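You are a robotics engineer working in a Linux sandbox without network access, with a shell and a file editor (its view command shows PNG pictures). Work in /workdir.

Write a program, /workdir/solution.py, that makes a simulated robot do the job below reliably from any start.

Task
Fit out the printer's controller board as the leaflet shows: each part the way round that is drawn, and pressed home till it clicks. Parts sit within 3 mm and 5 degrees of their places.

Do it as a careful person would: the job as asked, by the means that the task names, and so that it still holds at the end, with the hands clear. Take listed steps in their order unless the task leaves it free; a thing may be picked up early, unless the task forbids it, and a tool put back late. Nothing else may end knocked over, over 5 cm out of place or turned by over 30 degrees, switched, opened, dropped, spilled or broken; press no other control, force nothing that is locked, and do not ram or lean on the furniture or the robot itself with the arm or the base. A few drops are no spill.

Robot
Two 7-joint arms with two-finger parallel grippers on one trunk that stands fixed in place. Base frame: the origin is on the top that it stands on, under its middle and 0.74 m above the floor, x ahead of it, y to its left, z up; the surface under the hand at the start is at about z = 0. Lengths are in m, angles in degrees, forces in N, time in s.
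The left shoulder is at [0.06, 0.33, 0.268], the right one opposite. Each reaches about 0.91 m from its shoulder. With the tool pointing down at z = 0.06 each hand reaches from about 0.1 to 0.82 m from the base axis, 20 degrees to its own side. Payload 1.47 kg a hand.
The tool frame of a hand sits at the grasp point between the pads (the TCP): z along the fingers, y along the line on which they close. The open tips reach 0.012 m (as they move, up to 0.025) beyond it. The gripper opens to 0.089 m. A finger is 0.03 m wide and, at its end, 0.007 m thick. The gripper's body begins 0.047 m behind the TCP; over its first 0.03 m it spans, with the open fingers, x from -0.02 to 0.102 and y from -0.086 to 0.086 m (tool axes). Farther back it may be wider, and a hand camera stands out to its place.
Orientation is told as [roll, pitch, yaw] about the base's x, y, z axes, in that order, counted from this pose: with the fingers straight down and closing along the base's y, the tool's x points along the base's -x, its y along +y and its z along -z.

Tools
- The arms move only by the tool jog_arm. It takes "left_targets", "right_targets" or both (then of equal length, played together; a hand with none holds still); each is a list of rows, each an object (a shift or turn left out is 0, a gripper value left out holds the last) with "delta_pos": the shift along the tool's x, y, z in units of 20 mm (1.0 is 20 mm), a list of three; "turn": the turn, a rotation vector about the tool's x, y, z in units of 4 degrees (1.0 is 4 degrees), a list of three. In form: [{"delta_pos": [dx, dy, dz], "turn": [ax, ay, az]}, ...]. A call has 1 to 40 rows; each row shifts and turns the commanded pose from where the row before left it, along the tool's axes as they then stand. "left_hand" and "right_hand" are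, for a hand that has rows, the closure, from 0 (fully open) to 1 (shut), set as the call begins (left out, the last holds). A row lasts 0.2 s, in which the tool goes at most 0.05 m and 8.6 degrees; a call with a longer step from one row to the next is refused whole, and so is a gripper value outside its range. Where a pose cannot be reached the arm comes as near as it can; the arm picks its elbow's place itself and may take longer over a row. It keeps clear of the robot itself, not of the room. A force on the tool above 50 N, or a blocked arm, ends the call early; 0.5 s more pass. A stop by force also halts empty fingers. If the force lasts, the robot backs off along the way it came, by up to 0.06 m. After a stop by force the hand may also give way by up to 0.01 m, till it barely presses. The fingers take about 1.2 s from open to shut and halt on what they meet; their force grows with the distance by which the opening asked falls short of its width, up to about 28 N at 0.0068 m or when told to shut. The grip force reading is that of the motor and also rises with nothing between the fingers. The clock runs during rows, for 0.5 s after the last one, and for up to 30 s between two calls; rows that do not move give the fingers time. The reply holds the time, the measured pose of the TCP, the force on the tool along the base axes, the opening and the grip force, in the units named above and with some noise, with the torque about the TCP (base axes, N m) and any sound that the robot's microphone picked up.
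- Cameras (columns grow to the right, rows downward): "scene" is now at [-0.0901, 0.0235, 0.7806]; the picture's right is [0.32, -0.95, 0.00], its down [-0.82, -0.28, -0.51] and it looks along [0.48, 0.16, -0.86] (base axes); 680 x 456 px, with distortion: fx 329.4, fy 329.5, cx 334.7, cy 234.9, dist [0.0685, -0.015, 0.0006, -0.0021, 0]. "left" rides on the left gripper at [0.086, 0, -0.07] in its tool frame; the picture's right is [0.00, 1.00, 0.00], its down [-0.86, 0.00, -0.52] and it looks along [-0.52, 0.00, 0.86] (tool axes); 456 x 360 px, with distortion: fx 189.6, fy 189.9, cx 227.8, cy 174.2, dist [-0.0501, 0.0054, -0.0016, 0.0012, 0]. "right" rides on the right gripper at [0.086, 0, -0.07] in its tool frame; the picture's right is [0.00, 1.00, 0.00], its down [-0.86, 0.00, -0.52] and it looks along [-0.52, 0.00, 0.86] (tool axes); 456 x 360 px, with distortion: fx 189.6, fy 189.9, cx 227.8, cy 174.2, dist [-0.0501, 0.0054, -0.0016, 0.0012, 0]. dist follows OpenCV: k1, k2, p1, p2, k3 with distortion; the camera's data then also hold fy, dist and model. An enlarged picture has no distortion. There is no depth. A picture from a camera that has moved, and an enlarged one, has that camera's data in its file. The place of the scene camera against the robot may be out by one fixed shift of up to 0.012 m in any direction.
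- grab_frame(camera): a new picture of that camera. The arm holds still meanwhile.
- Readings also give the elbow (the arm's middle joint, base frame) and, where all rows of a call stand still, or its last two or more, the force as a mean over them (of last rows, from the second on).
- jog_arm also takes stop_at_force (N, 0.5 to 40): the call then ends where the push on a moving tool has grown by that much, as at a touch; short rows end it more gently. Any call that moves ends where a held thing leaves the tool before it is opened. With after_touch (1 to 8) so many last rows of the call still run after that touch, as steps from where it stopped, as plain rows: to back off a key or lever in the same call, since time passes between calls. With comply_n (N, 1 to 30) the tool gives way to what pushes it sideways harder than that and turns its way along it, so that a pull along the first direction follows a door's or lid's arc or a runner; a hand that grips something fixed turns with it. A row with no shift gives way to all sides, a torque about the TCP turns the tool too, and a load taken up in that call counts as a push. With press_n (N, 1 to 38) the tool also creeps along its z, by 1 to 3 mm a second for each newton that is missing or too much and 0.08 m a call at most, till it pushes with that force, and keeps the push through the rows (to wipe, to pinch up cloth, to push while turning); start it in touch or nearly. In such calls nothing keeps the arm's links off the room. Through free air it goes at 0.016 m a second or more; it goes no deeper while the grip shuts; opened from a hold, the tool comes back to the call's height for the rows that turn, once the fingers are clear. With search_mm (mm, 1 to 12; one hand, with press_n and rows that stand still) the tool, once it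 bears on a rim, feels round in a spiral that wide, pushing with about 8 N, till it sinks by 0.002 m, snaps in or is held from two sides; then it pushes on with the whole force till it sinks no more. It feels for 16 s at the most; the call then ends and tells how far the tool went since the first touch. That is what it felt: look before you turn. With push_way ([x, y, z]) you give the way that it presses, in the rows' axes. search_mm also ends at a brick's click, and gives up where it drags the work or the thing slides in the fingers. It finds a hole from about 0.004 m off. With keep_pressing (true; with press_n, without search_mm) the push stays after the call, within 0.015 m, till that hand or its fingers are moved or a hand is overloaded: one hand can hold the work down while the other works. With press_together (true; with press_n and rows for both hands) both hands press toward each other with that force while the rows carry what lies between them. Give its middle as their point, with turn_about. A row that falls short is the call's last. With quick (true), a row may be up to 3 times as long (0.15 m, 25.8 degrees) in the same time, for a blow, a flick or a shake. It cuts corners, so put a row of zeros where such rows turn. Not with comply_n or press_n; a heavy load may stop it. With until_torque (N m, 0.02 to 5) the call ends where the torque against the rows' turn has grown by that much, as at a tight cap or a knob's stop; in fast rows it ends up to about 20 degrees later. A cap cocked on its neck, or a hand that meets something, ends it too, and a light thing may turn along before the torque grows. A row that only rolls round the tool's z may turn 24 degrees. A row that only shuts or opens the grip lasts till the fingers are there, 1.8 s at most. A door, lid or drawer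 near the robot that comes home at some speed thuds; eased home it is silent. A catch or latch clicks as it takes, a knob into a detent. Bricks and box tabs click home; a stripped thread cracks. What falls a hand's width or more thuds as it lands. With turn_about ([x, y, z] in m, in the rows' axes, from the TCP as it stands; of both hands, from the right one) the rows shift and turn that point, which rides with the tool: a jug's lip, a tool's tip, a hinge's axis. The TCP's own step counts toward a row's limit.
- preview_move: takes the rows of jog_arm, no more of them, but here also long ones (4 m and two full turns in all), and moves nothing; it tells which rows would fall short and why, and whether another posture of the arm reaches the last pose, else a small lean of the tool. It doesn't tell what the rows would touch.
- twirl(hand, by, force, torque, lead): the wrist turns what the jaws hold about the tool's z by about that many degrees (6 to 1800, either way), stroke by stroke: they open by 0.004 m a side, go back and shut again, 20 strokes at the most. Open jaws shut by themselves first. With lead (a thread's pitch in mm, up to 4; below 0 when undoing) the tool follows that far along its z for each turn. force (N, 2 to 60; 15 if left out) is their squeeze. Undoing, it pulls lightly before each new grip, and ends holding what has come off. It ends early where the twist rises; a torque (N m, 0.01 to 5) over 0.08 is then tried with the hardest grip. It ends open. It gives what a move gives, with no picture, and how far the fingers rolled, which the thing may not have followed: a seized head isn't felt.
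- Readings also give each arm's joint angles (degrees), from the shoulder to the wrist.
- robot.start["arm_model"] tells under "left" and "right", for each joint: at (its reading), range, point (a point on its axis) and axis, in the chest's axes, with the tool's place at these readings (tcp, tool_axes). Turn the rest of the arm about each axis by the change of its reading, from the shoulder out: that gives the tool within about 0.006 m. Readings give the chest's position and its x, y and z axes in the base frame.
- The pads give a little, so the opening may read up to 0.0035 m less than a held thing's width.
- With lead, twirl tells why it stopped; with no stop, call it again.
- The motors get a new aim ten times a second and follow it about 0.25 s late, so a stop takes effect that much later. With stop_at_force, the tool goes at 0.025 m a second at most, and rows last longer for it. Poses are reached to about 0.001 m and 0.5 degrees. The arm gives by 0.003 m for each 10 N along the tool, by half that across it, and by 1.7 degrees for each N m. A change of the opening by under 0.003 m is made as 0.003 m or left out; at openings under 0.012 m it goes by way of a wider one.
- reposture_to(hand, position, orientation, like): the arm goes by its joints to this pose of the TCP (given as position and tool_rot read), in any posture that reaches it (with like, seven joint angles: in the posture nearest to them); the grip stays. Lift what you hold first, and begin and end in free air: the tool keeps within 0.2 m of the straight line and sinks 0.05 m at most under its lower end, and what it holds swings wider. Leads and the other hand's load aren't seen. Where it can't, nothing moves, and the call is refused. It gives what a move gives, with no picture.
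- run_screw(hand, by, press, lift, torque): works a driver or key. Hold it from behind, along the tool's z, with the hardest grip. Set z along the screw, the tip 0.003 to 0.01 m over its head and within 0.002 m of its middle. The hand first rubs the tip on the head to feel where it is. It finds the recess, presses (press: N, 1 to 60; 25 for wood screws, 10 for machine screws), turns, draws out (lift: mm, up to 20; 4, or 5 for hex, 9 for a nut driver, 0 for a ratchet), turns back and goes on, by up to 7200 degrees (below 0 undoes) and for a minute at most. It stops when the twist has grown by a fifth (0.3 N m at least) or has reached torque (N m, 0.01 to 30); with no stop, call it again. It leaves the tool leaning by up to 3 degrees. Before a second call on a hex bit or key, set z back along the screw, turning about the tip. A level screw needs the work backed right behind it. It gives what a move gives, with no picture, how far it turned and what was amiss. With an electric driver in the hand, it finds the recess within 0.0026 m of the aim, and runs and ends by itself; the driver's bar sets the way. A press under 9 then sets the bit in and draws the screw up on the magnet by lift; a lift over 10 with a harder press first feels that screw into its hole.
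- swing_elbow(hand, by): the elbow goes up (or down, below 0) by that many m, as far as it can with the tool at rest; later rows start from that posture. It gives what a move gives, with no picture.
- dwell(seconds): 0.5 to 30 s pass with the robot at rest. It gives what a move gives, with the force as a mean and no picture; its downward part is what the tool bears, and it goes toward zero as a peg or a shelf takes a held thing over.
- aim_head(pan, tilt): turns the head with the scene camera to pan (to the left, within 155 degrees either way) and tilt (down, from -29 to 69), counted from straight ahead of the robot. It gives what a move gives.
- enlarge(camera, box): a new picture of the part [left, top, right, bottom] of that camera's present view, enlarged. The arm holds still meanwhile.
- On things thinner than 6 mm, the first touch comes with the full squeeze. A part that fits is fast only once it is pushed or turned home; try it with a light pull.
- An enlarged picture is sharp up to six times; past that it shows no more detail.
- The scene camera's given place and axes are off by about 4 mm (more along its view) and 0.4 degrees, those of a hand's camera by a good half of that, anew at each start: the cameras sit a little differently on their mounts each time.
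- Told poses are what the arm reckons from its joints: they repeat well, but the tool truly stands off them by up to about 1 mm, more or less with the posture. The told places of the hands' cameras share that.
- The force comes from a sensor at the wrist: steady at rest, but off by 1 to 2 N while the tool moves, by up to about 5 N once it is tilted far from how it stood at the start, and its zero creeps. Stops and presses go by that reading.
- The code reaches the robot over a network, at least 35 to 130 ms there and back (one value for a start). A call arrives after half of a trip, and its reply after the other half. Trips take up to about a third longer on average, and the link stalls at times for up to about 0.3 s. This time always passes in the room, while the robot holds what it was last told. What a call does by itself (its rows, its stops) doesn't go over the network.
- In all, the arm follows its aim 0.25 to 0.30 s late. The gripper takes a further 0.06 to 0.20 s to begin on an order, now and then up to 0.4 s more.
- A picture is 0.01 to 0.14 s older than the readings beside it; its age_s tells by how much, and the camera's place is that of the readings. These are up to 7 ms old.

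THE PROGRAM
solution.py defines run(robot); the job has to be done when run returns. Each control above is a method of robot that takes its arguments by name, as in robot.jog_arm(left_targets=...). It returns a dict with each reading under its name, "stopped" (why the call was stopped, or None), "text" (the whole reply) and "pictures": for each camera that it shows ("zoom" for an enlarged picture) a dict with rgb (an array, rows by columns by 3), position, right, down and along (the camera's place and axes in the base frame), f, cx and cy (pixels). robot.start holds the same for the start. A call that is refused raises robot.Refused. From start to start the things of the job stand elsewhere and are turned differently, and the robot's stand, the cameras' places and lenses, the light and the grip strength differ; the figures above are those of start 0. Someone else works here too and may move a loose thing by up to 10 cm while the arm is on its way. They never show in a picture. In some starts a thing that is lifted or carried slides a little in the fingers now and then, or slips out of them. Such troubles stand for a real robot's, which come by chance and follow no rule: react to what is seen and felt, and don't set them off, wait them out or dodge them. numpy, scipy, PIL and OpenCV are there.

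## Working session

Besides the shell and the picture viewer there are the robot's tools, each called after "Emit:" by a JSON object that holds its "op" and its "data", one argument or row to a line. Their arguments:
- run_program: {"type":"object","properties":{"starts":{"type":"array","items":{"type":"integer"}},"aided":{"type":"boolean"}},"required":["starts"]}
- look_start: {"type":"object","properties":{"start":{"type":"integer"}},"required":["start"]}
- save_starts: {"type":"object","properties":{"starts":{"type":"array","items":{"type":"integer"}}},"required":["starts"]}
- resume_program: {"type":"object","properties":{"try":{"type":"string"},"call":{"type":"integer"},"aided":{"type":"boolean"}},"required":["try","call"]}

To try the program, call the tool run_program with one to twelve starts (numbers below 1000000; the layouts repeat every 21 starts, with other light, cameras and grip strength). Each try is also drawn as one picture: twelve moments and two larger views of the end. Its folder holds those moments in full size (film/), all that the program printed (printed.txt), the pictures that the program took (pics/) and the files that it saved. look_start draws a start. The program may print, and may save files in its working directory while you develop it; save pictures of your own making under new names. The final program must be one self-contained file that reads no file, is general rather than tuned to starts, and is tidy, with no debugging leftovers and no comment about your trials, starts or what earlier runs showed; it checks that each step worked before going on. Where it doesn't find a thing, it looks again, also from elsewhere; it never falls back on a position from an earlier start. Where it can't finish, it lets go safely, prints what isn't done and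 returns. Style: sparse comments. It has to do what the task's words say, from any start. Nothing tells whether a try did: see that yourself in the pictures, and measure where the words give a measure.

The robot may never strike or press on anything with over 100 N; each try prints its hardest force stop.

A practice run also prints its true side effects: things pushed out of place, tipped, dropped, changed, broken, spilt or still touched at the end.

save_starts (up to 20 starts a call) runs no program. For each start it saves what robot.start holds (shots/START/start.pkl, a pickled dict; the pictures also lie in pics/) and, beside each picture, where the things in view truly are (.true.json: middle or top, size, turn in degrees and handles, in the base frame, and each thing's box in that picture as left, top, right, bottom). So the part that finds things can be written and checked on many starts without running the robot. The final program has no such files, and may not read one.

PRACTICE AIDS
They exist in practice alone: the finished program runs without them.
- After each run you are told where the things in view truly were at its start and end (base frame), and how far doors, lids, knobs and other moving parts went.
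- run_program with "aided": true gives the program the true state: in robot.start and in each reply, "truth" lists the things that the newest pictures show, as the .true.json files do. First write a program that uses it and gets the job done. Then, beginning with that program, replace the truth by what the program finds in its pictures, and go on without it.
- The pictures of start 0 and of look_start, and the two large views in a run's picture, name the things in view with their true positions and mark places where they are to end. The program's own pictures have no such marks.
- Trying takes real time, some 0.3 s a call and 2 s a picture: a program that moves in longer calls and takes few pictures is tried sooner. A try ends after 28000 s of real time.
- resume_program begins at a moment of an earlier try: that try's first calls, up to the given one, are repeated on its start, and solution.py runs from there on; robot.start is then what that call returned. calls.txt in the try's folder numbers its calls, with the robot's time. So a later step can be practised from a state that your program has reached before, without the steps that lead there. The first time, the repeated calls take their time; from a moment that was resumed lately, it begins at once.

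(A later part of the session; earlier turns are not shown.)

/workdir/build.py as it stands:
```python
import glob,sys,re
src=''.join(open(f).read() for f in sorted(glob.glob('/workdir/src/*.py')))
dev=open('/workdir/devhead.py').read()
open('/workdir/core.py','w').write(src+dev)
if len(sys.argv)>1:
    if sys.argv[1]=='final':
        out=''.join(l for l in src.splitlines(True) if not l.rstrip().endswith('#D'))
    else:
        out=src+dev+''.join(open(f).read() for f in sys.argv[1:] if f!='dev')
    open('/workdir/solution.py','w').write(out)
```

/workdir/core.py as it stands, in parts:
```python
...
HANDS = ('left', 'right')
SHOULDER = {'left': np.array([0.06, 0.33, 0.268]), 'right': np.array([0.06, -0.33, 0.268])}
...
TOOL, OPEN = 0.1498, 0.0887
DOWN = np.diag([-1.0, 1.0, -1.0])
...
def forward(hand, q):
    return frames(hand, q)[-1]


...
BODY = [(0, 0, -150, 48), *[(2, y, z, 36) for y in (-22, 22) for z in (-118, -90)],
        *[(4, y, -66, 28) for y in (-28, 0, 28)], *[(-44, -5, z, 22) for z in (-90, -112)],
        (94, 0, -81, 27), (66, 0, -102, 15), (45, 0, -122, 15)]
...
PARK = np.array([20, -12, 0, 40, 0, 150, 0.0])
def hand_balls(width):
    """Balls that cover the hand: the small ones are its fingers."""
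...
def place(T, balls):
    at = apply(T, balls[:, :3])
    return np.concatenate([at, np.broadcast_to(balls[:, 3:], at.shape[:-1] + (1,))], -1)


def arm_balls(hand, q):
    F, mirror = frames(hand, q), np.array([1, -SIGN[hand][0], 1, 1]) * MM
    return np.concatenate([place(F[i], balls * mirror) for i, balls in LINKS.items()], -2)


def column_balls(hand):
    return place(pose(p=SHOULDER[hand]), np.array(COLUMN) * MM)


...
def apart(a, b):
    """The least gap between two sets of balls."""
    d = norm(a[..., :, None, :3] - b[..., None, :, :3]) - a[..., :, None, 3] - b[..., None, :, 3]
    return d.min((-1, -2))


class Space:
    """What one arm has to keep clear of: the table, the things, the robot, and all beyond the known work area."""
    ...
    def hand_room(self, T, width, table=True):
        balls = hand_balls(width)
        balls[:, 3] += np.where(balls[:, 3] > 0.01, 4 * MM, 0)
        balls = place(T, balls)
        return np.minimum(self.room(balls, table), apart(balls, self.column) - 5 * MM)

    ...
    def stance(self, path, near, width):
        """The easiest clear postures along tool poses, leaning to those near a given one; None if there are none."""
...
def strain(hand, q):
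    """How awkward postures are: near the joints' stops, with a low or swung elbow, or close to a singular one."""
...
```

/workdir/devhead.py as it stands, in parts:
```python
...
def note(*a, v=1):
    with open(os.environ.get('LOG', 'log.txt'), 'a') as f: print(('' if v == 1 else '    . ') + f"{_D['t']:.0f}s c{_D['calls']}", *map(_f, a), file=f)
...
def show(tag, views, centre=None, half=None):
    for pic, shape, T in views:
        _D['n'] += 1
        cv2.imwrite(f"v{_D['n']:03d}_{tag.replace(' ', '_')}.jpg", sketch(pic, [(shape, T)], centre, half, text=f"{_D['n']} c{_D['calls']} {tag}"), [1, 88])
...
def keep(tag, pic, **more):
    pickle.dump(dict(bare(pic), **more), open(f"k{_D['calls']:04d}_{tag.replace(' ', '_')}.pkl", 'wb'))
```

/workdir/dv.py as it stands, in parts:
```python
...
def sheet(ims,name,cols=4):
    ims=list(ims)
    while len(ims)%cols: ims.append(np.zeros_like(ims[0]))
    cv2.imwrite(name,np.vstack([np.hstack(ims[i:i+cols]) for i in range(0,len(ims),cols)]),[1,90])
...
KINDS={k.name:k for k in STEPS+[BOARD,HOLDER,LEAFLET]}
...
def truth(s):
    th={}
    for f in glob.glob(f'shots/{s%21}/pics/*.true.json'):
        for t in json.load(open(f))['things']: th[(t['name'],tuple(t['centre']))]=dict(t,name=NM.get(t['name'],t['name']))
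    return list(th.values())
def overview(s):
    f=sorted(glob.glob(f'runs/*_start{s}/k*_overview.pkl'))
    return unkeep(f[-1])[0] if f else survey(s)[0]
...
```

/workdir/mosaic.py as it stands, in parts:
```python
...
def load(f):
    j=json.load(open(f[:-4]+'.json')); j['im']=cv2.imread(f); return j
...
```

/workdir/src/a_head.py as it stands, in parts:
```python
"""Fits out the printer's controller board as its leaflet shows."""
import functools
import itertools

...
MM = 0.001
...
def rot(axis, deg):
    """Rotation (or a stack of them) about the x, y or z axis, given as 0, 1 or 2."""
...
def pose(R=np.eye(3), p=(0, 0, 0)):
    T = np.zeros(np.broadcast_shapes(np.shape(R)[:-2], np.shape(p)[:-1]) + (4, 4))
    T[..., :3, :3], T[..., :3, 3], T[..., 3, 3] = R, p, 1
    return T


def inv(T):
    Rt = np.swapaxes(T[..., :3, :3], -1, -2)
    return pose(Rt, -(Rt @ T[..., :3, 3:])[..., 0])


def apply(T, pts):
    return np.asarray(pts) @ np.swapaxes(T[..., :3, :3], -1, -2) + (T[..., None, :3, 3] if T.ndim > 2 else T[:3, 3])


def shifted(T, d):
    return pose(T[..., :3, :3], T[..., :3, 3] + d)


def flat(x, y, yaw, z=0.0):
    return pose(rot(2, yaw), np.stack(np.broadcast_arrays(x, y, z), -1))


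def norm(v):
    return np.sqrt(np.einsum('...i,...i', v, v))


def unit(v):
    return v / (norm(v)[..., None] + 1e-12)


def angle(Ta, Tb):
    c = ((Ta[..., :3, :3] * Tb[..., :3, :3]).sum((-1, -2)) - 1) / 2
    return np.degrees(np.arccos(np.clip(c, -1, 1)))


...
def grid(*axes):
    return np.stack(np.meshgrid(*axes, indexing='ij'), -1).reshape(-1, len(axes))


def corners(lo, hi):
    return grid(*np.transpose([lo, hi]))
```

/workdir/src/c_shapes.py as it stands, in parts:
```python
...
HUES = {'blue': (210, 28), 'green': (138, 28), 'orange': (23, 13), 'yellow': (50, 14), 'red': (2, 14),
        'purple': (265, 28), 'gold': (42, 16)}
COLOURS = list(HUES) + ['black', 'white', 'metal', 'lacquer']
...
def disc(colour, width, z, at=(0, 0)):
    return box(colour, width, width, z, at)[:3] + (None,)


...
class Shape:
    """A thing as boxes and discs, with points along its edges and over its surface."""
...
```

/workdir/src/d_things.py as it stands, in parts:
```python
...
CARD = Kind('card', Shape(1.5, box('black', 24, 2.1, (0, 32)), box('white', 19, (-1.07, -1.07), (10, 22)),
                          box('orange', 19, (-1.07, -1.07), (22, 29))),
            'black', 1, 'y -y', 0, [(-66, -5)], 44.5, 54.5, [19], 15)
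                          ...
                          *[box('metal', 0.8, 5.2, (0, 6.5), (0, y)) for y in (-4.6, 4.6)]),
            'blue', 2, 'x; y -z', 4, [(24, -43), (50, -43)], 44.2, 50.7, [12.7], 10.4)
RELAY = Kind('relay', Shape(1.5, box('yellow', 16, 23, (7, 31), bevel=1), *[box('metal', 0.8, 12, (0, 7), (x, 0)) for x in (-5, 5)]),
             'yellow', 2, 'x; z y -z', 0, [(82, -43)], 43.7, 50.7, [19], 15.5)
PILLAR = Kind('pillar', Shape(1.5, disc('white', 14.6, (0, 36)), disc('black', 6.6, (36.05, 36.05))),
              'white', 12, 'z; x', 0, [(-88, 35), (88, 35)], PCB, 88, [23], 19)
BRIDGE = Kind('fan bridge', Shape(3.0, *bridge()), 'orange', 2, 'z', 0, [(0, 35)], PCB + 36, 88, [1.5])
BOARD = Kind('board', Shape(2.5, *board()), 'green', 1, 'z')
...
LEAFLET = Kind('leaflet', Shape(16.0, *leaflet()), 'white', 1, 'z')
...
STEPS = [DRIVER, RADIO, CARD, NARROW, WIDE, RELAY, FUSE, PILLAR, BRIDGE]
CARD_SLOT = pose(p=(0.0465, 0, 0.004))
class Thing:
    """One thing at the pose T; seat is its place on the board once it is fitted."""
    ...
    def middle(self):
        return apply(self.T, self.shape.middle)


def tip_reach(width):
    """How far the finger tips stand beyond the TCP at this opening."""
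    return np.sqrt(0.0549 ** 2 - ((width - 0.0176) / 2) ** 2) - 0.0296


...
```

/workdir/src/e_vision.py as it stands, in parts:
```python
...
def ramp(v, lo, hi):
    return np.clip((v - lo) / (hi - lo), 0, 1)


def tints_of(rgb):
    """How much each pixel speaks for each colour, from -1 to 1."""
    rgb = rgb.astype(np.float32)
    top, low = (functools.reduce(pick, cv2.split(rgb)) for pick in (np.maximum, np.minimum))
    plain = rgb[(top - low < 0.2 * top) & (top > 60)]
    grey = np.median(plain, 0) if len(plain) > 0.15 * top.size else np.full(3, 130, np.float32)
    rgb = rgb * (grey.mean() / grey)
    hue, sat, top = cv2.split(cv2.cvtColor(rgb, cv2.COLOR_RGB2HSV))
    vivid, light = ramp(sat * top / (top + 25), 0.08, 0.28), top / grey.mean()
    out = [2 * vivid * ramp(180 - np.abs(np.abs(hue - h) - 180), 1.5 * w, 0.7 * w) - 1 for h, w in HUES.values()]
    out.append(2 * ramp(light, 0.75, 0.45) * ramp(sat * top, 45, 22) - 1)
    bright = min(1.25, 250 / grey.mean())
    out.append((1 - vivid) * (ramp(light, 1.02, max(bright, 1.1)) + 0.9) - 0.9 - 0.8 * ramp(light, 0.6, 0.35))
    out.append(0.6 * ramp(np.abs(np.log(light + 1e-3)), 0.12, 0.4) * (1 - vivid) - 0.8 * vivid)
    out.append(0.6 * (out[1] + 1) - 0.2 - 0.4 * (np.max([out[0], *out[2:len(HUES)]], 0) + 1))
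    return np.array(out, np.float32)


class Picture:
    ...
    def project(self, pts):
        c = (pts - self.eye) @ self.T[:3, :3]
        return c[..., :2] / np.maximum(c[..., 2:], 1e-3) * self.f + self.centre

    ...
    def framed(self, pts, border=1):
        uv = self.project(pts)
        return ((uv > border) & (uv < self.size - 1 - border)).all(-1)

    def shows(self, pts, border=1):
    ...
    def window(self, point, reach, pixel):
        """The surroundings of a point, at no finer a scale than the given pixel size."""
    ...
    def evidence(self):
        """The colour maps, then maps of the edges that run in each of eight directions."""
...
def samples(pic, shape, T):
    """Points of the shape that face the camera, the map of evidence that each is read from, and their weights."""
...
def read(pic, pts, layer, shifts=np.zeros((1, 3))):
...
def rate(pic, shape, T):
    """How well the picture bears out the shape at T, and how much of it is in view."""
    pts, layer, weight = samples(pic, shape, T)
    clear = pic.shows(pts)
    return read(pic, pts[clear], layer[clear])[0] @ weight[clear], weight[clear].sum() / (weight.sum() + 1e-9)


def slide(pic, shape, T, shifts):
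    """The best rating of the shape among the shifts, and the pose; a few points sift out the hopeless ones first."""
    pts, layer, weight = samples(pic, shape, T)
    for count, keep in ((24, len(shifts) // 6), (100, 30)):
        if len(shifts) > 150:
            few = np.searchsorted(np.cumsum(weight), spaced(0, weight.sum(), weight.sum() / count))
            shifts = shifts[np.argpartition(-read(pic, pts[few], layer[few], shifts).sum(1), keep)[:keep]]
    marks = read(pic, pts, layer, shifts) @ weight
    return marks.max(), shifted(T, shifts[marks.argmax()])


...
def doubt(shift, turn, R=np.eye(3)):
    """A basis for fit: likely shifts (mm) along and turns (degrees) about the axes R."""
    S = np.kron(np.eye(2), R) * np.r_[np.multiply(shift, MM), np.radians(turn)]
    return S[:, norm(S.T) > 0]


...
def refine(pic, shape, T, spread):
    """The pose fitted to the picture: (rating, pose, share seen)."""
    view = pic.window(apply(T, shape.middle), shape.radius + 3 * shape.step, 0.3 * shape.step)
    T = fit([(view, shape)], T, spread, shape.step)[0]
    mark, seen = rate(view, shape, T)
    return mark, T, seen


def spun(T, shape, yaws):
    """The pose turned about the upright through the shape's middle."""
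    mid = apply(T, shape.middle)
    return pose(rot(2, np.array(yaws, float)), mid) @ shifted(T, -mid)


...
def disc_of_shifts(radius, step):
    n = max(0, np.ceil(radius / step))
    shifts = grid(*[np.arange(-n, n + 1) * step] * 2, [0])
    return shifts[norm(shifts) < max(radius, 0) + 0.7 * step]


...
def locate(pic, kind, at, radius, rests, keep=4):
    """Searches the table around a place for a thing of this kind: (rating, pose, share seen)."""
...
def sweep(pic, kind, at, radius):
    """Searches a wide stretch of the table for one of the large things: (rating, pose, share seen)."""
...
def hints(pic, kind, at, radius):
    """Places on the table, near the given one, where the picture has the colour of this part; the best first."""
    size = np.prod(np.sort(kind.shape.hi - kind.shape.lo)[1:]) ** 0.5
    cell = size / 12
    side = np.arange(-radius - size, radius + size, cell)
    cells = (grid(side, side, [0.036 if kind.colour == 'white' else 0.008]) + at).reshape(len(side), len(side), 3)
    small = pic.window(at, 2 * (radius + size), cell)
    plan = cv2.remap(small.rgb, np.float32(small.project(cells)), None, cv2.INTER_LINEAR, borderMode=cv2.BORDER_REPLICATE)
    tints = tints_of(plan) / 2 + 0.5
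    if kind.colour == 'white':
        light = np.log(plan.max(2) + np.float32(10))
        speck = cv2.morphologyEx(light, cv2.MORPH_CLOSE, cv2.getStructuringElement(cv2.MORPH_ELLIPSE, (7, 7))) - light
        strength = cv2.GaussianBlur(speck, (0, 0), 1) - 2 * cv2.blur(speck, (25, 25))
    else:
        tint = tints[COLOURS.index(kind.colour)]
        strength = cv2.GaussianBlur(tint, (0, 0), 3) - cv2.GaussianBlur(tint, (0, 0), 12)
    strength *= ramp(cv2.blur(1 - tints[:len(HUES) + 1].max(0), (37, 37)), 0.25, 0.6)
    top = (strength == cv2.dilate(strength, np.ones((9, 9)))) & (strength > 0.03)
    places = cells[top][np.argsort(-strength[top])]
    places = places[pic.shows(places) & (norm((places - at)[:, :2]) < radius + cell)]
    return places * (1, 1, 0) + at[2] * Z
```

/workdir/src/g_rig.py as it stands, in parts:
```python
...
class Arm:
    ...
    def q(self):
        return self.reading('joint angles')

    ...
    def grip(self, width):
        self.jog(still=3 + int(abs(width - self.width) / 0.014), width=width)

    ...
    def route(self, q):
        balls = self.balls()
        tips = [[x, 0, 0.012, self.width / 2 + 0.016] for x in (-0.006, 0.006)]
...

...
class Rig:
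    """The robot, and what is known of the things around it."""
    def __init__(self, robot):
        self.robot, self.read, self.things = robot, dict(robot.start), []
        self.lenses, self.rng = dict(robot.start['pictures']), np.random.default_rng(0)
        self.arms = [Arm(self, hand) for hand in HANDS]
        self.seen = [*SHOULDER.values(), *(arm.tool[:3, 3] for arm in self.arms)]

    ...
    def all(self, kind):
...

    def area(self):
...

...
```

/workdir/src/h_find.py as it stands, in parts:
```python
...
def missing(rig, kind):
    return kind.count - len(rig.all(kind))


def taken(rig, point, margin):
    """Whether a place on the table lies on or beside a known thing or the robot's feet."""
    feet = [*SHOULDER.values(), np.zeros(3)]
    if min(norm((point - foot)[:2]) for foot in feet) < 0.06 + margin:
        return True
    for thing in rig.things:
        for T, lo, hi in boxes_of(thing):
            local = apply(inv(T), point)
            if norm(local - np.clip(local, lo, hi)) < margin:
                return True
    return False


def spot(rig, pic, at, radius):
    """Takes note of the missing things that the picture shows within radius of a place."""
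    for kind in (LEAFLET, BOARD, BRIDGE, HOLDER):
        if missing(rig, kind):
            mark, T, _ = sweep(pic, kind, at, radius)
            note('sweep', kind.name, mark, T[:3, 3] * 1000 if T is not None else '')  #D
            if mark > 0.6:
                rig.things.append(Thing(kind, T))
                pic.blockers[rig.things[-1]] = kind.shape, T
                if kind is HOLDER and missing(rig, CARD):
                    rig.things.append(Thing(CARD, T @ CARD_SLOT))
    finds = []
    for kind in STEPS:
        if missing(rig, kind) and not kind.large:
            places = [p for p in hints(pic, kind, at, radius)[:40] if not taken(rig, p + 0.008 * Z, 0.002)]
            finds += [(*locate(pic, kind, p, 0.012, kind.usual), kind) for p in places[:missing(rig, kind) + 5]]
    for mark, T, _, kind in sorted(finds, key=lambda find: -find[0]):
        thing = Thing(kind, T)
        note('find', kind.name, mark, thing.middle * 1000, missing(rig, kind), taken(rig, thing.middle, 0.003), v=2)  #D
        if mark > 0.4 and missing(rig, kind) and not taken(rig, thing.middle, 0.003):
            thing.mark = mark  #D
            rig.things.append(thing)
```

View /workdir/tmp/a.jpg

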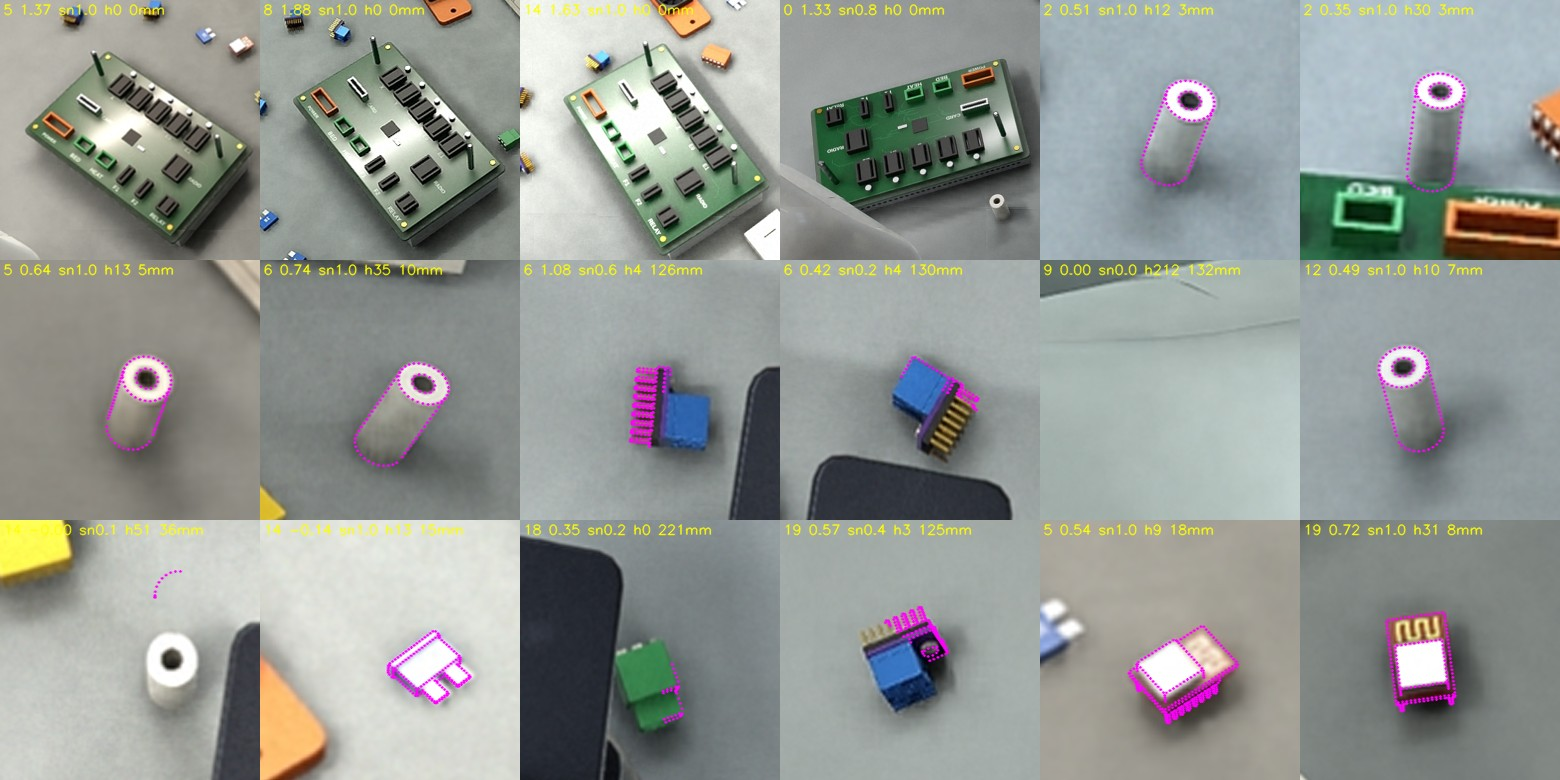

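```bash
cd /workdir && python - <<'E'
s=open('src/e_vision.py').read()
s=s.replace("""    out = [2 * vivid * ramp(180 - np.abs(np.abs(hue - h) - 180), 1.5 * w, 0.7 * w) - 1 for h, w in HUES.values()]
""","""    glare = ramp(light, 1.05, 1.15) * ramp(top, 190, 240) * (1 - vivid)
    out = [2 * vivid * ramp(180 - np.abs(np.abs(hue - h) - 180), 1.5 * w, 0.7 * w) - 1 for h, w in HUES.values()]
    lacquer = 0.6 * (out[1] + 1) - 0.1 - 0.4 * (np.max([out[0], *out[2:]], 0) + 1)
    out = [tint + 0.9 * glare for tint in out]
""")
s=s.replace("""    out.append(0.6 * (out[1] + 1) - 0.2 - 0.4 * (np.max([out[0], *out[2:len(HUES)]], 0) + 1))
    return np.array(out, np.float32)""","""    return np.array(out + [lacquer], np.float32)""")
s=s.replace("((24, len(shifts) // 6), (100, 30))","((40, len(shifts) // 5), (160, 30))")
s=s.replace("    tints = tints_of(plan) / 2 + 0.5\n","    tints = ramp(tints_of(plan), -0.1, 1) if kind.colour != 'white' else tints_of(plan) / 2 + 0.5\n")
open('src/e_vision.py','w').write(s)
s=open('src/d_things.py').read()
s=s.replace("Shape(1.5, disc('white', 14.6, (0, 36)), disc('black', 6.6, (36.05, 36.05)))","Shape(1.2, disc('metal', 14.6, (0, 36)), disc('white', 14.6, (36.02, 36.02)), disc('black', 6.6, (36.05, 36.05)))")
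open('src/d_things.py','w').write(s)
s=open('src/h_find.py').read()
s=s.replace("[:40] if not","[:150] if not").replace("places[:missing(rig, kind) + 5]","places[:50 if kind is PILLAR else missing(rig, kind) + 7]").replace("< 0.06 + margin","< 0.08 + margin")
open('src/h_find.py','w').write(s)
E
python build.py; cat > t12.py <<'E'
from dv import *
for s in (5,8,14):
    pic=overview(s); x=[t for t in truth(s) if t['name']=='board'][0]; p=np.array(x['centre'])*(1,1,0)
    pic.blockers.update({n:(KINDS[n].shape,T) for n,T in pickle.load(open(f'tmp/big{s}.pkl','rb')) if n=='leaflet'})
    T=locate(pic,BOARD,p,0.02,BOARD.usual)[1]; r=BOARD.shape.rough
    v=pic.window(p,0.3,0.75*r.step); pts,l,w=samples(v,r,T); e=read(v,pts,l)[0]*w
    print(s,'rough',rate(v,r,T)[0],refine(pic,r,T,doubt((5,5,2),(0,0,10)))[0],{(COLOURS+['e']*8)[i]+str(i):(round(e[l==i].sum(),2),round(w[l==i].sum(),2)) for i in np.unique(l) if i<len(COLOURS)},'edges',e[l>=len(COLOURS)].sum().round(2))
    m,T2,_=sweep(pic,BOARD,np.array([.4,.05,0]),.65); print(m,T2[:3,3].round(2),angle(T,T2),rate(pic.window(T2[:3,3],.3,.75*r.step),r,T2)[0])
E
python t12.py | sed 's/np.float64//g'
```

```text
5 rough 0.9408941130454046 1.7668162656625457 {'green1': ((-0.0), (0.01)), 'orange2': ((0.0), (0.01)), 'black7': ((0.06), (0.21)), 'metal9': ((0.03), (0.06)), 'lacquer10': ((-0.01), (0.61))} edges 0.86
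0.4980392113076356 [ 0.44 -0.08 -0.  ] 19.60959146610945 0.4122444224372975
8 rough 1.0263842833383947 1.6190717282189588 {'green1': ((-0.0), (0.01)), 'orange2': ((0.0), (0.0)), 'black7': ((0.03), (0.21)), 'metal9': ((0.03), (0.06)), 'lacquer10': ((-0.04), (0.6))} edges 1.0
1.9510987454217656 [ 0.35  0.2  -0.01] 0.12579655919832092 1.1831132546464034
14 rough 0.9538567571583794 1.7857385340167333 {'green1': ((0.0), (0.01)), 'orange2': ((0.0), (0.0)), 'black7': ((0.1), (0.21)), 'metal9': ((0.02), (0.04)), 'lacquer10': ((0.09), (0.62))} edges 0.74
0.11211903552962348 [ 0.76  0.55 -0.  ] 91.29270986221935 0.4600447747872724
```

```bash
cd /workdir && cat > t12.py <<'E'
from dv import *
ims=[]
for s in (5,8,14,1):
    pic=overview(s); x=[t for t in truth(s) if t['name']=='board'][0]; p=np.array(x['centre'])*(1,1,0)
    r=BOARD.shape.rough
    v=pic.window(p,0.15,0.75*r.step); c=v.evidence()[:,1:-1,1:-1]
    row=[v.rgb[...,::-1]]+[np.repeat(np.uint8(np.clip(127+120*m,0,255))[...,None],3,2) for m in (c[10],c[7],c[11:].max(0))]
    ims+=[cv2.resize(i,(200,200),interpolation=0) for i in row]
    u=v.project(np.array([x['centre']])+[[0.04,-0.04,0]]).astype(int)[0]; print(v.rgb[u[1],u[0]],c[:11,u[1],u[0]].round(1))
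sheet(ims,'tmp/a.jpg',8)
E
python t12.py
```

```text
[240 236 223] [-0.2 -0.2 -0.2 -0.2 -0.2 -0.2 -0.2 -1.   1.   0.6 -0.1]
[131 132 125] [-1.  -1.  -1.  -1.  -1.  -1.  -1.  -1.   0.   0.  -0.1]
[237 238 233] [-0.2 -0.2 -0.2 -0.2 -0.2 -0.2 -0.2 -1.   0.7  0.  -0.1]
[63 83 67] [-1.  -0.2 -1.  -1.  -1.  -1.  -1.   0.6 -0.7  0.   0.4]
```

View /workdir/tmp/a.jpg

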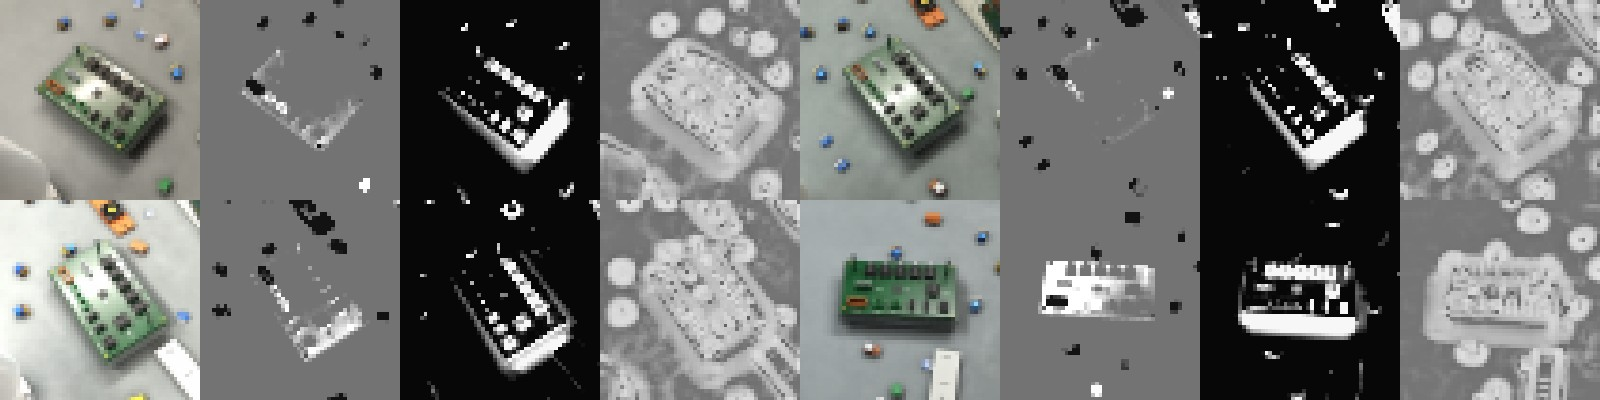

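```bash
cd /workdir && python - <<'E'
s=open('src/e_vision.py').read()
s=s.replace("    lacquer = 0.6 * (out[1] + 1) - 0.1 - 0.4 * (np.max([out[0], *out[2:]], 0) + 1)\n","")
s=s.replace("    out = [2 * vivid * ramp(180 - np.abs(np.abs(hue - h) - 180), 1.5 * w, 0.7 * w) - 1 for h, w in HUES.values()]\n    out = [tint + 0.9 * glare for tint in out]\n",
"    out = [2 * vivid * ramp(180 - np.abs(np.abs(hue - h) - 180), 1.5 * w, 0.7 * w) - 1 + 0.9 * glare for h, w in HUES.values()]\n")
s=s.replace("    return np.array(out + [lacquer], np.float32)","    out.append(1.3 * ramp(sat, 0.04, 0.14) * ramp(np.abs(hue - 125), 60, 40) - 0.3 + 0.3 * glare)\n    return np.array(out, np.float32)")
s=s.replace("    return np.array(out + [lacquer]","XXX")
open('src/e_vision.py','w').write(s)
E
rm tmp/big*.pkl; python build.py; export OMP_NUM_THREADS=1 OPENBLAS_NUM_THREADS=1; (timeout 570 python t10.py 0 1 2 3 4 5 6 7 > tmp/o1 2>&1 & timeout 570 python t10.py 8 9 11 12 13 14 18 19 > tmp/o2 2>&1; wait); cat tmp/o1 tmp/o2
```

```text
0 34s 1.48 1.46 1.07 1.15 low pill0.82 pill0.89 radi1.04
1 35s 1.26 2.26 1.12 1.13 low pill0.82 pill0.85 radi1.04
2 38s 1.43 2.15 1.16 1.02 low pill0.81 radi0.87 pill0.90
3 34s 1.47 2.12 0.98 1.11 low pill0.77 pill0.80 radi0.85
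4 31s 1.45 1.93 1.05 1.17 low pill0.89 pill0.90 radi1.03
5 29s 1.46 2.25 1.11 1.22 low radi0.67 pill0.82 pill0.84
6 30s 1.61 2.47 1.14 1.15 low pill0.84 pill0.91 radi1.13 MISS driver [0.077, 0.051] MISS driver [0.113, -0.004]
7 31s 1.56 2.04 1.01 1.19 low radi0.72 pill0.86 pill0.91
8 35s 1.50 2.09 1.10 1.18 low pill0.72 pill0.93 radi0.98
9 32s 1.61 2.62 1.21 1.21 low pill0.85 radi1.25 fuse1.46 MISS pillar [0.148, -0.43]
11 36s 1.45 1.70 0.98 1.11 low radi0.76 pill0.87 pill0.94
12 33s 1.50 2.02 0.99 1.13 low pill0.80 pill0.86 radi0.93
13 29s 1.50 2.38 1.08 1.14 low pill0.80 radi0.89 pill0.92
14 31s 1.41 1.89 0.99 1.18 low radi0.63 pill0.75 wide1.31 MISS pillar [0.074, 0.045] MISS fuse [0.501, 0.152]
18 32s 1.47 1.63 1.09 1.08 low pill0.79 pill0.86 radi1.09 MISS narrow terminal [0.059, -0.044]
19 29s 1.55 2.25 1.06 1.08 low radi0.77 pill0.81 pill0.88 MISS driver [0.303, 0.473]
```

```bash
cd /workdir && wc -l src/*.py
cat src/h_find.py | head -30; sed -n '/^def tints_of/,/^class/p' src/e_vision.py
```

```text
   87 src/a_head.py
   73 src/b_kin.py
  118 src/c_shapes.py
  134 src/d_things.py
  307 src/e_vision.py
  158 src/f_space.py
  206 src/g_rig.py
   43 src/h_find.py
 1126 total


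# ---------------------------------------------------------------- finding things

def missing(rig, kind):
    return kind.count - len(rig.all(kind))


def taken(rig, point, margin):
    """Whether a place on the table lies on or beside a known thing or the robot's feet."""
    feet = [*SHOULDER.values(), np.zeros(3)]
    if min(norm((point - foot)[:2]) for foot in feet) < 0.08 + margin:
        return True
    for thing in rig.things:
        for T, lo, hi in boxes_of(thing):
            local = apply(inv(T), point)
            if norm(local - np.clip(local, lo, hi)) < margin:
                return True
    return False


def spot(rig, pic, at, radius):
    """Takes note of the missing things that the picture shows within radius of a place."""
    for kind in (LEAFLET, BOARD, BRIDGE, HOLDER):
        if missing(rig, kind):
            mark, T, _ = sweep(pic, kind, at, radius)
            note('sweep', kind.name, mark, T[:3, 3] * 1000 if T is not None else '')  #D
            if mark > 0.6:
                rig.things.append(Thing(kind, T))
                pic.blockers[rig.things[-1]] = kind.shape, T
def tints_of(rgb):
    """How much each pixel speaks for each colour, from -1 to 1."""
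    rgb = rgb.astype(np.float32)
    top, low = (functools.reduce(pick, cv2.split(rgb)) for pick in (np.maximum, np.minimum))
    plain = rgb[(top - low < 0.2 * top) & (top > 60)]
    grey = np.median(plain, 0) if len(plain) > 0.15 * top.size else np.full(3, 130, np.float32)
    rgb = rgb * (grey.mean() / grey)
    hue, sat, top = cv2.split(cv2.cvtColor(rgb, cv2.COLOR_RGB2HSV))
    vivid, light = ramp(sat * top / (top + 25), 0.08, 0.28), top / grey.mean()
    glare = ramp(light, 1.05, 1.15) * ramp(top, 190, 240) * (1 - vivid)
    out = [2 * vivid * ramp(180 - np.abs(np.abs(hue - h) - 180), 1.5 * w, 0.7 * w) - 1 + 0.9 * glare for h, w in HUES.values()]
    out.append(2 * ramp(light, 0.75, 0.45) * ramp(sat * top, 45, 22) - 1)
    bright = min(1.25, 250 / grey.mean())
    out.append((1 - vivid) * (ramp(light, 1.02, max(bright, 1.1)) + 0.9) - 0.9 - 0.8 * ramp(light, 0.6, 0.35))
    out.append(0.6 * ramp(np.abs(np.log(light + 1e-3)), 0.12, 0.4) * (1 - vivid) - 0.8 * vivid)
    out.append(1.3 * ramp(sat, 0.04, 0.14) * ramp(np.abs(hue - 125), 60, 40) - 0.3 + 0.3 * glare)
    return np.array(out, np.float32)


class Picture:
```

```bash
cd /workdir && python - <<'E'
s=open('src/a_head.py').read()
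s=s.replace("import functools\n","import collections\nimport functools\n")
open('src/a_head.py','w').write(s)
s=open('src/d_things.py').read()
s=s.replace("44.2, 50.7, [12.7], 10.4)","44.2, 50.7, [14.3], 12.3)")
open('src/d_things.py','w').write(s)
E
cat > src/i_plan.py <<'E'


# ---------------------------------------------------------------- planning

PAD, PLATE, FLOOR = 0.0145, 0.016, 0.0007
Grip = collections.namedtuple('Grip', 'held width cost')
Reach = collections.namedtuple('Reach', 'arm grip opening q')


def backed(T, by):
    return T @ pose(p=-by * Z)


def clasp(shape, R, tip, cost):
    """The grip with the tool's axes R and the middle of its tips near a point, both in the thing's frame; None if poor."""
    pts = (np.vstack([shape.edges[:, :3], shape.faces[:, :3]]) - tip) @ R
    pts = pts[(np.abs(pts[:, 0]) < PAD) & (pts[:, 2] < -0.6 * MM)]
    if len(pts) < 8:
        return None
    lo, hi = pts[:, 1].min(), pts[:, 1].max()
    sides = [pts[np.abs(pts[:, 1] - end) < 0.8 * MM][:, ::2] for end in (lo, hi)]
    patch = (np.min([side.max(0) for side in sides], 0) - np.max([side.min(0) for side in sides], 0)) / MM
    if hi - lo > OPEN - 0.012 or patch.min() < 1.2 or patch.max() < 3:
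        return None
    tool = pose(R, tip + R @ (0, (lo + hi) / 2, -tip_reach(hi - lo)))
    return Grip(inv(tool), hi - lo, cost + 2 - np.prod(np.minimum(patch, 12)) ** 0.5 / 6)


def best_first(grips):
    return sorted(filter(None, grips), key=lambda grip: grip.cost)


@functools.lru_cache
def top_grips(kind):
    """Grips from above, with which a part can be fitted."""
    grips = []
    for top, yaw, aside in itertools.product(kind.tops, range(0, 360, 30 if kind is PILLAR else 90), (0, 0.007, -0.007)):
        R = rot(2, yaw) @ DOWN
        if not (kind is CARD and yaw % 180 or kind is BRIDGE and aside):
            grips.append(clasp(kind.shape, R, top * Z + aside * R[:, 0], abs(aside) * 120))
    return best_first(grips)


def table_grips(thing, low=False):
    """Grips for a thing as it lies; the low ones leave its top free for the other hand."""
    T, kind, grips = thing.T, thing.kind, []
    level = T[:3, np.argmin(np.abs(T[2, :3]))]
    height = apply(T, corners(kind.shape.lo, kind.shape.hi))[:, 2]
    yaws = np.degrees(np.arctan2(level[1], level[0])) + np.arange(0, 360, 30 if kind is PILLAR and upright(T) else 90)
    for yaw, tilt in itertools.product(yaws, (0,) if low else (0, 15, -15, 30, -30, 45, -45)):
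        R = rot(2, yaw) @ DOWN @ rot(1, tilt)
        own = T[:3, :3].T @ R
        if kind is CARD and upright(T) and abs(own[1, 1]) < 0.5 or low and (abs(own[2, 1]) > 0.2 or own[2, 2] < -0.2):
            continue
        for aside in (0,) if low else np.arange(-18, 19, 6) * MM:
            tip = thing.middle + aside * rot(2, yaw)[:, 0]
            if low:
                tip += T[:3, 2] * (kind.waist - PLATE * abs(own[2, 0]) - kind.shape.middle[2])
            if not low or own[2, 2] < 0.5:
                tip[2] = max(max(height.min(), 0) + FLOOR + PLATE * abs(R[2, 0]), height.max() - 0.02)
            grips.append(clasp(kind.shape, own, apply(inv(T), tip), abs(tilt) / 15 + abs(aside) * 40))
    return best_first(grips)


def upright(T):
    return T[2, 2] > 0.9


def approach(space, T, width, rise, table=True):
    """Poses along the tool's axis up from T, if the hand is clear at all of them."""
    path = np.array([backed(T, by) for by in np.linspace(0, rise, 5)])
    room = space.hand_room(path, width, table)
    return path[::2] if room[0] > 0 and room[1:].min() > 0.001 and room[-1] > 0.008 else None


def reach(arm, thing, grip, T=None):
    """How the arm comes at a thing on the table (or at T, where it will lie) for this grip; None if it can't."""
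    space, tool = arm.space(thing), (thing.T if T is None else T) @ inv(grip.held)
    if norm(tool[:3, 3] - SHOULDER[arm.hand]) > 0.98:
        return None
    for play in (0.012, 0.007, 0.004):
        path = approach(space, tool, grip.width + play + 0.002, 0.105, table=False)
        if path is not None:
            qs = space.stance(path, arm.q, grip.width)
            return None if qs is None else Reach(arm, grip._replace(cost=grip.cost + 1 - 80 * play), grip.width + play, qs[-1])
    return None


def seatings(arm, kind, seat, grip):
    """Ways (pose of the part, posture over it) in which the arm can bring a part home in this grip."""
    space, ways = arm.space(), []
    for T in arm.rig.all(BOARD)[0].T @ seat @ kind.alike:
        tool = T @ inv(grip.held)
        path = approach(space, tool, grip.width + 0.003, kind.travel + 0.07) if tool[2, 2] < -0.96 else None
        qs = None if path is None else space.stance(path, arm.q, grip.width)
        if qs is not None:
            ways.append((strain(arm.hand, qs[:1])[0] + norm(qs[-1] - arm.q) / 250, T, qs[-1]))
    return [way[1:] for way in sorted(ways, key=lambda way: way[0])]


def free_spots(rig, near, *ignored):
    """Bare places on the table, in easy reach of both arms; roomy ones near the given point come first."""
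    spots = rig.bare
    things = [thing for thing in rig.things if thing not in ignored]
    room = Space('left', things, np.vstack([column_balls(hand) for hand in HANDS]), rig.area()).room
    room = np.min([room(np.c_[spots + z * Z, np.zeros(len(spots))][:, None], False) for z in (0.01, 0.1)], 0)
    far = np.array([norm((spots - SHOULDER[hand])[:, :2]) for hand in HANDS])
    cost = 0.15 * norm(spots - near) - np.minimum(room, 0.085) + 0.5 * np.maximum(far.max(0) - 0.55, 0.3 - far.min(0)).clip(0)
    chosen = []
    for i in np.argsort(cost + rig.rng.normal(0, 0.003, len(cost))):
        if room[i] > 0.035 and len(chosen) < 10 and all(norm(spots[i] - p) > 0.05 for p in chosen):
            chosen.append(spots[i])
    return chosen


def meeting(giver, thing, grip, takes):
    """Where the other arm can take the part over, in one of the given grips: (giver's posture, Reach); or None."""
    taker, shape = giver.other, thing.shape
    giving = place(inv(grip.held), np.vstack([hand_balls(grip.width), hand_balls(grip.width + 0.008)]))
    takes = [take for take in takes if min(apart(place(backed(inv(take.held), by), hand_balls(take.width + 0.008)), giving)
                                           for by in (0, 0.02, 0.05)) > 0.3 * MM]
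    if not takes:
        return None
    spaces = giver.space(thing), taker.space(thing)
    body = hand_balls(0.03)[:len(BODY)]
    for spot in free_spots(giver.rig, np.array([0.33, 0, 0]), thing)[:5]:
        ideal = [unit(unit((spot - SHOULDER[arm.hand]) * (0.5, 1, 0)) - Z) for arm in (giver, taker)]
        Rs = (rot(2, np.arange(0, 360, 20.0))[:, None, None] @ rot(1, np.arange(20, 91, 17.5))[:, None]
              @ rot(2, np.arange(0, 360, 22.5))).reshape(-1, 3, 3)
        merit = Rs @ grip.held[2, :3] @ ideal[0] - Rs[:, :, 2] @ ideal[1]
        for R in Rs[np.argsort(-merit)[:24:2]]:
            T = pose(R, spot + 0.115 * Z - R @ shape.middle)
            path = approach(spaces[0], T @ inv(grip.held), grip.width + 0.008, 0.07)
            qs = None if path is None or spaces[0].hand_room(path[0], 0.04) < 0.025 else spaces[0].stance(path, giver.q, grip.width)
            if qs is None:
                continue
            space = taker.space(thing)
            space.balls = np.vstack([space.balls, arm_balls(giver.hand, qs[0]) + (0, 0, 0, 0.01), place(path[0], body)])
            for take in takes[:6]:
                way = approach(space, T @ inv(take.held), take.width + 0.008, 0.07)
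                ts = None if way is None or spaces[1].hand_room(way[0], 0.04) < 0.025 else space.stance(way, taker.q, take.width)
                if ts is not None:
                    return qs[0], Reach(taker, take, take.width + 0.008, ts[-1])
    return None


class Plan:
    """The choices for bringing one part to one seat."""

    def __init__(self, rig, kind, seat):
        self.rig, self.kind, self.seat = rig, kind, seat
        self.takes = {arm: [grip for grip in top_grips(kind) if seatings(arm, kind, seat, grip)] for arm in rig.arms}

    def last_pick(self, thing, T):
        """The best pick of the thing at T from which it gets to the seat without being put down again."""
        there = Thing(self.kind, T)
        if upright(T):
            options = [(arm, grip) for arm in self.rig.arms for grip in self.takes[arm]]
        else:
            options = [(arm, grip) for grip in table_grips(there, low=True) for arm in self.rig.arms if self.takes[arm.other]]
        for way in self.ranked(thing, options, T):
            if upright(T) or meeting(way.arm, thing, way.grip, self.takes[way.arm.other]):
                return way
        return None

    def ranked(self, thing, options, T, most=8):
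        ways = itertools.islice(filter(None, (reach(arm, thing, grip, T) for arm, grip in options)), most)
        return sorted(ways, key=lambda way: way.grip.cost + 0.5 * strain(way.arm.hand, way.q[None])[0]
                      + norm(way.q - way.arm.q) / 300 + self.rig.unrest * self.rig.rng.random())

    def put_down(self, arm, thing, grip, T):
        """A place to lay the thing, which lay or is at T, from which it can go on to the seat: (pose, Reach); or None."""
        for spot in free_spots(self.rig, np.array([0.33, 0, 0]), thing):
            for there in spun(shifted(T, (spot - apply(T, thing.shape.middle)) * (1, 1, 0)), thing.shape,
                              self.rig.rng.permutation(np.arange(0, 360, 45))):
                way = reach(arm, thing, grip, there)
                if way and self.last_pick(thing, there):
                    return there, way
        return None

    def pick(self, thing):
        """How to take the thing up: for good if that can be done, else to lay it somewhere handier."""
        way = self.last_pick(thing, thing.T)
        if way:
            return way
        options = [(arm, grip) for grip in table_grips(thing) for arm in self.rig.arms]
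        return next((way for way in self.ranked(thing, options, thing.T)[:3] if self.put_down(way.arm, thing, way.grip, thing.T)), None)
E
python - <<'E'
s=open('/workdir/src/g_rig.py').read()
s=s.replace("        self.seen = [*SHOULDER","        self.bare, self.unrest = np.zeros((0, 3)), 0.0\n        self.seen = [*SHOULDER")
open('/workdir/src/g_rig.py','w').write(s)
s=open('/workdir/src/h_find.py').read()
s+='''

def bare_places(rig, pic):
    """Places amid the parts where the picture shows nothing but the table."""
    spots = grid(np.arange(0.1, 0.62, 0.015), np.arange(-0.4, 0.4, 0.015), [0])
    patch = disc_of_shifts(0.025, 0.005)
    spots = spots[pic.shows(spots) & pic.framed(spots, 60)]
    u, v = np.moveaxis(pic.project(spots[:, None] + patch), -1, 0).astype(int)
    tones = np.log(pic.rgb[v.clip(0, pic.size[1] - 1), u.clip(0, pic.size[0] - 1)] + 5.0)
    tone, even = np.median(tones, 1), np.ptp(tones, axis=1).max(1) < 0.3
    amid = np.min([norm(spots - thing.middle) for thing in rig.things if thing.kind is not LEAFLET], 0)
    table = np.median(tone[even & (amid < 0.1)], 0)
    return spots[even & (amid < 0.2) & (np.ptp(tone - table, axis=1) < 0.12) & (np.abs(tone - table).max(1) < 0.45)]
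'''
open('/workdir/src/h_find.py','w').write(s)
s=open('/workdir/dv.py').read()
s+='''
class FakeRobot:
    def __init__(self,s): self.start=pickle.load(open(f'shots/{s%21}/start.pkl','rb'))
def world(s):
    rig=Rig(FakeRobot(s)); rig.things=[Thing(KINDS[n],T) for n,T in pickle.load(open(f'tmp/world{s}.pkl','rb'))]
    tr=truth(s); off=[x for x in tr if x['name']=='board'][0]['centre']-rig.all(BOARD)[0].middle
    pic=overview(s); pic.blockers={t:(t.shape,t.T) for t in rig.things}; rig.bare=bare_places(rig,pic)
    for t in rig.things:
        t.T=shifted(t.T,off*(1,1,0)); r=min(t.kind.rests+[CARD_SLOT]*(t.kind is CARD),key=lambda r:norm(r[2,:3]-t.T[2,:3])); t.T[2,3]=r[2,3]
    for x in tr:
        K=KINDS.get(x['name'])
        if K and missing(rig,K) and not any(norm((t.middle-x['centre'])[:2])<0.025 for t in rig.things): rig.things.append(Thing(K,flat(*x['centre'][:2],x['yaw'])@K.usual[0]))
    for a in rig.arms: setq(a,PARK)
    return rig
def setq(a,q):
    T=forward(a.hand,q); a.rig.read.update({a.hand+'_joint angles':q,a.hand+'_position':T[:3,3],a.hand+'_tool_rot':Rotation.from_matrix(T[:3,:3]@DOWN).as_euler('xyz',degrees=True),a.hand+'_width':0.03})
'''
open('/workdir/dv.py','w').write(s)
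E
cat > t13.py <<'E'
from dv import *
import sys
for s in map(int,sys.argv[1:]):
    rig=world(s); out=[]; t0=time.time(); worst=0
    for K in STEPS:
        for seat,th in zip(K.seats,rig.all(K)):
            t=time.time(); plan=Plan(rig,K,seat); w=plan.last_pick(th,th.T); tag='D' if upright(th.T) else 'H'
            if not w: w=plan.pick(th); tag='R'
            tilt=np.degrees(np.arccos(-(th.T@inv(w.grip.held))[2,2].clip(-1,1))) if w else 0
            rt=w and w.arm.route(w.q)
            out.append(K.name[:2]+':'+(tag+w.arm.hand[0]+(f'{tilt:.0f}' if tilt>5 else '')+('!' if not rt else '+'*(len(rt)-1)) if w else f'NONE{th.middle[:2].round(2)}{[len(v) for v in plan.takes.values()]}'))
            th.T=rig.all(BOARD)[0].T@seat; th.seat=seat; worst=max(worst,time.time()-t)
    print(s,len(rig.bare),f'{time.time()-t0:.0f}/{worst:.0f}s',*out,flush=True)
E
python build.py; export OMP_NUM_THREADS=1 OPENBLAS_NUM_THREADS=1; (timeout 500 python t13.py 0 1 2 3 4 5 6 7 > tmp/o1 2>&1 & timeout 500 python t13.py 8 9 11 12 13 14 18 19 > tmp/o2 2>&1; wait); cat tmp/o1 tmp/o2
```

```text
0 572 17/6s dr:Hl dr:Hl dr:Hl dr:Hr dr:Rl ra:Dl ca:Dr na:Hr na:Hr wi:Hl re:Rr15 fu:Hr fu:Rl+ pi:Dl pi:Dl fa:Dl
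1 810 28/13s dr:Hr dr:Rl30 dr:Rr dr:Hl dr:Rr ra:Dl ca:Dr na:Hr na:Hr wi:Rl15 re:Hr fu:Hl fu:Rl pi:Dl pi:Dl fa:NONE[ 0.88 -0.13][2, 2]
2 791 19/7s dr:Rr15 dr:Rr dr:Hl dr:Hr dr:Hl ra:Dl ca:Dl na:Hr na:Hl wi:Rr re:Hr fu:Hr fu:Hr pi:Dl pi:Dl fa:NONE[0.86 0.04][2, 2]
3 565 15/5s dr:Hl dr:Hl dr:Hl dr:Rl dr:Hl ra:Dl ca:Dl na:Hl na:Hl wi:Rl re:Rr fu:Hl fu:Hl pi:Dl pi:Dl fa:Dl
4 616 26/13s dr:Hl dr:Hl dr:Hl dr:Hl dr:Hl ra:Dl ca:Dr na:Rr na:Hr wi:Hl re:Hl fu:Hr fu:Rr pi:Dl pi:Dl fa:Dl
5 423 33/19s dr:Hl dr:Hl dr:Hl dr:Hl dr:Hl ra:Dl ca:Dl na:Hl+ na:Hr wi:Hl re:Hr fu:Hl fu:Hl pi:Rr15 pi:Dl fa:Dl
6 813 26/10s dr:Hr dr:Hr dr:Hr dr:Rr15+ dr:Rl15 ra:Dl ca:Dr na:Rr+ na:Hr wi:Hl re:Hr fu:Hl fu:Hl pi:Dr pi:Dr fa:Dl
7 508 20/7s dr:Hl dr:Hl dr:Hl dr:Hl dr:Hl ra:Dl ca:Dl na:Hl na:Hr wi:Rl re:Hr fu:Hr fu:Rl pi:Dl pi:Dl fa:Dl
8 491 22/8s dr:Hl dr:Hl dr:Hl dr:Hl dr:Hr ra:Dl ca:Dl na:Hr na:Hl wi:Hl re:Rl15 fu:Hr fu:Hr pi:Dl pi:Rr15 fa:Dl
9 571 22/9s dr:Hr dr:Rr dr:Hl dr:Hl dr:Hr ra:Dr ca:Dr na:Rl30+ na:Hl wi:Hr re:Hl fu:Hl fu:Hr pi:Dl pi:Dr! fa:Dl
11 543 15/5s dr:Rl dr:Rl dr:Hr dr:Rl dr:Rl ra:Dl ca:Dl na:Rl na:Hr wi:Rl re:Rl fu:Hr fu:Hr pi:Dl pi:Dl fa:Rl15
12 664 13/4s dr:Rl dr:Rl dr:Rl dr:Hr dr:Hr ra:Dl ca:Dl na:Hr na:Hr wi:Rl re:Hr fu:Rl fu:Hr pi:Dl pi:Dl fa:Dl
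13 457 12/4s dr:Hr dr:Rl dr:Rl dr:Rl dr:Hr ra:Dl ca:Dl na:Hr na:Hr wi:Rl re:Hr fu:Hr fu:Hr pi:Dl pi:Dl fa:Dl
14 539 23/9s dr:Hl dr:Hl dr:Hr dr:Hl dr:Rl ra:Dl ca:Rr15 na:Hl na:Hl wi:Hl re:Hr fu:Rl fu:Hl pi:Dl pi:Rr15 fa:Dl
18 594 21/7s dr:Hr dr:Hl dr:Hl dr:Hl dr:Rl ra:Dl ca:Dl na:Hr na:NONE[ 0.06 -0.04][12, 0] wi:Rl re:Hr fu:Hr fu:Hr pi:Dl pi:Dl fa:Dl
19 507 19/7s dr:Hr dr:Rl dr:Hl dr:Hl dr:Hl ra:Dl ca:Dl na:Hr na:Hr wi:Rl re:Hr fu:Rr30 fu:Rr pi:Dl pi:Dl fa:Dl
```

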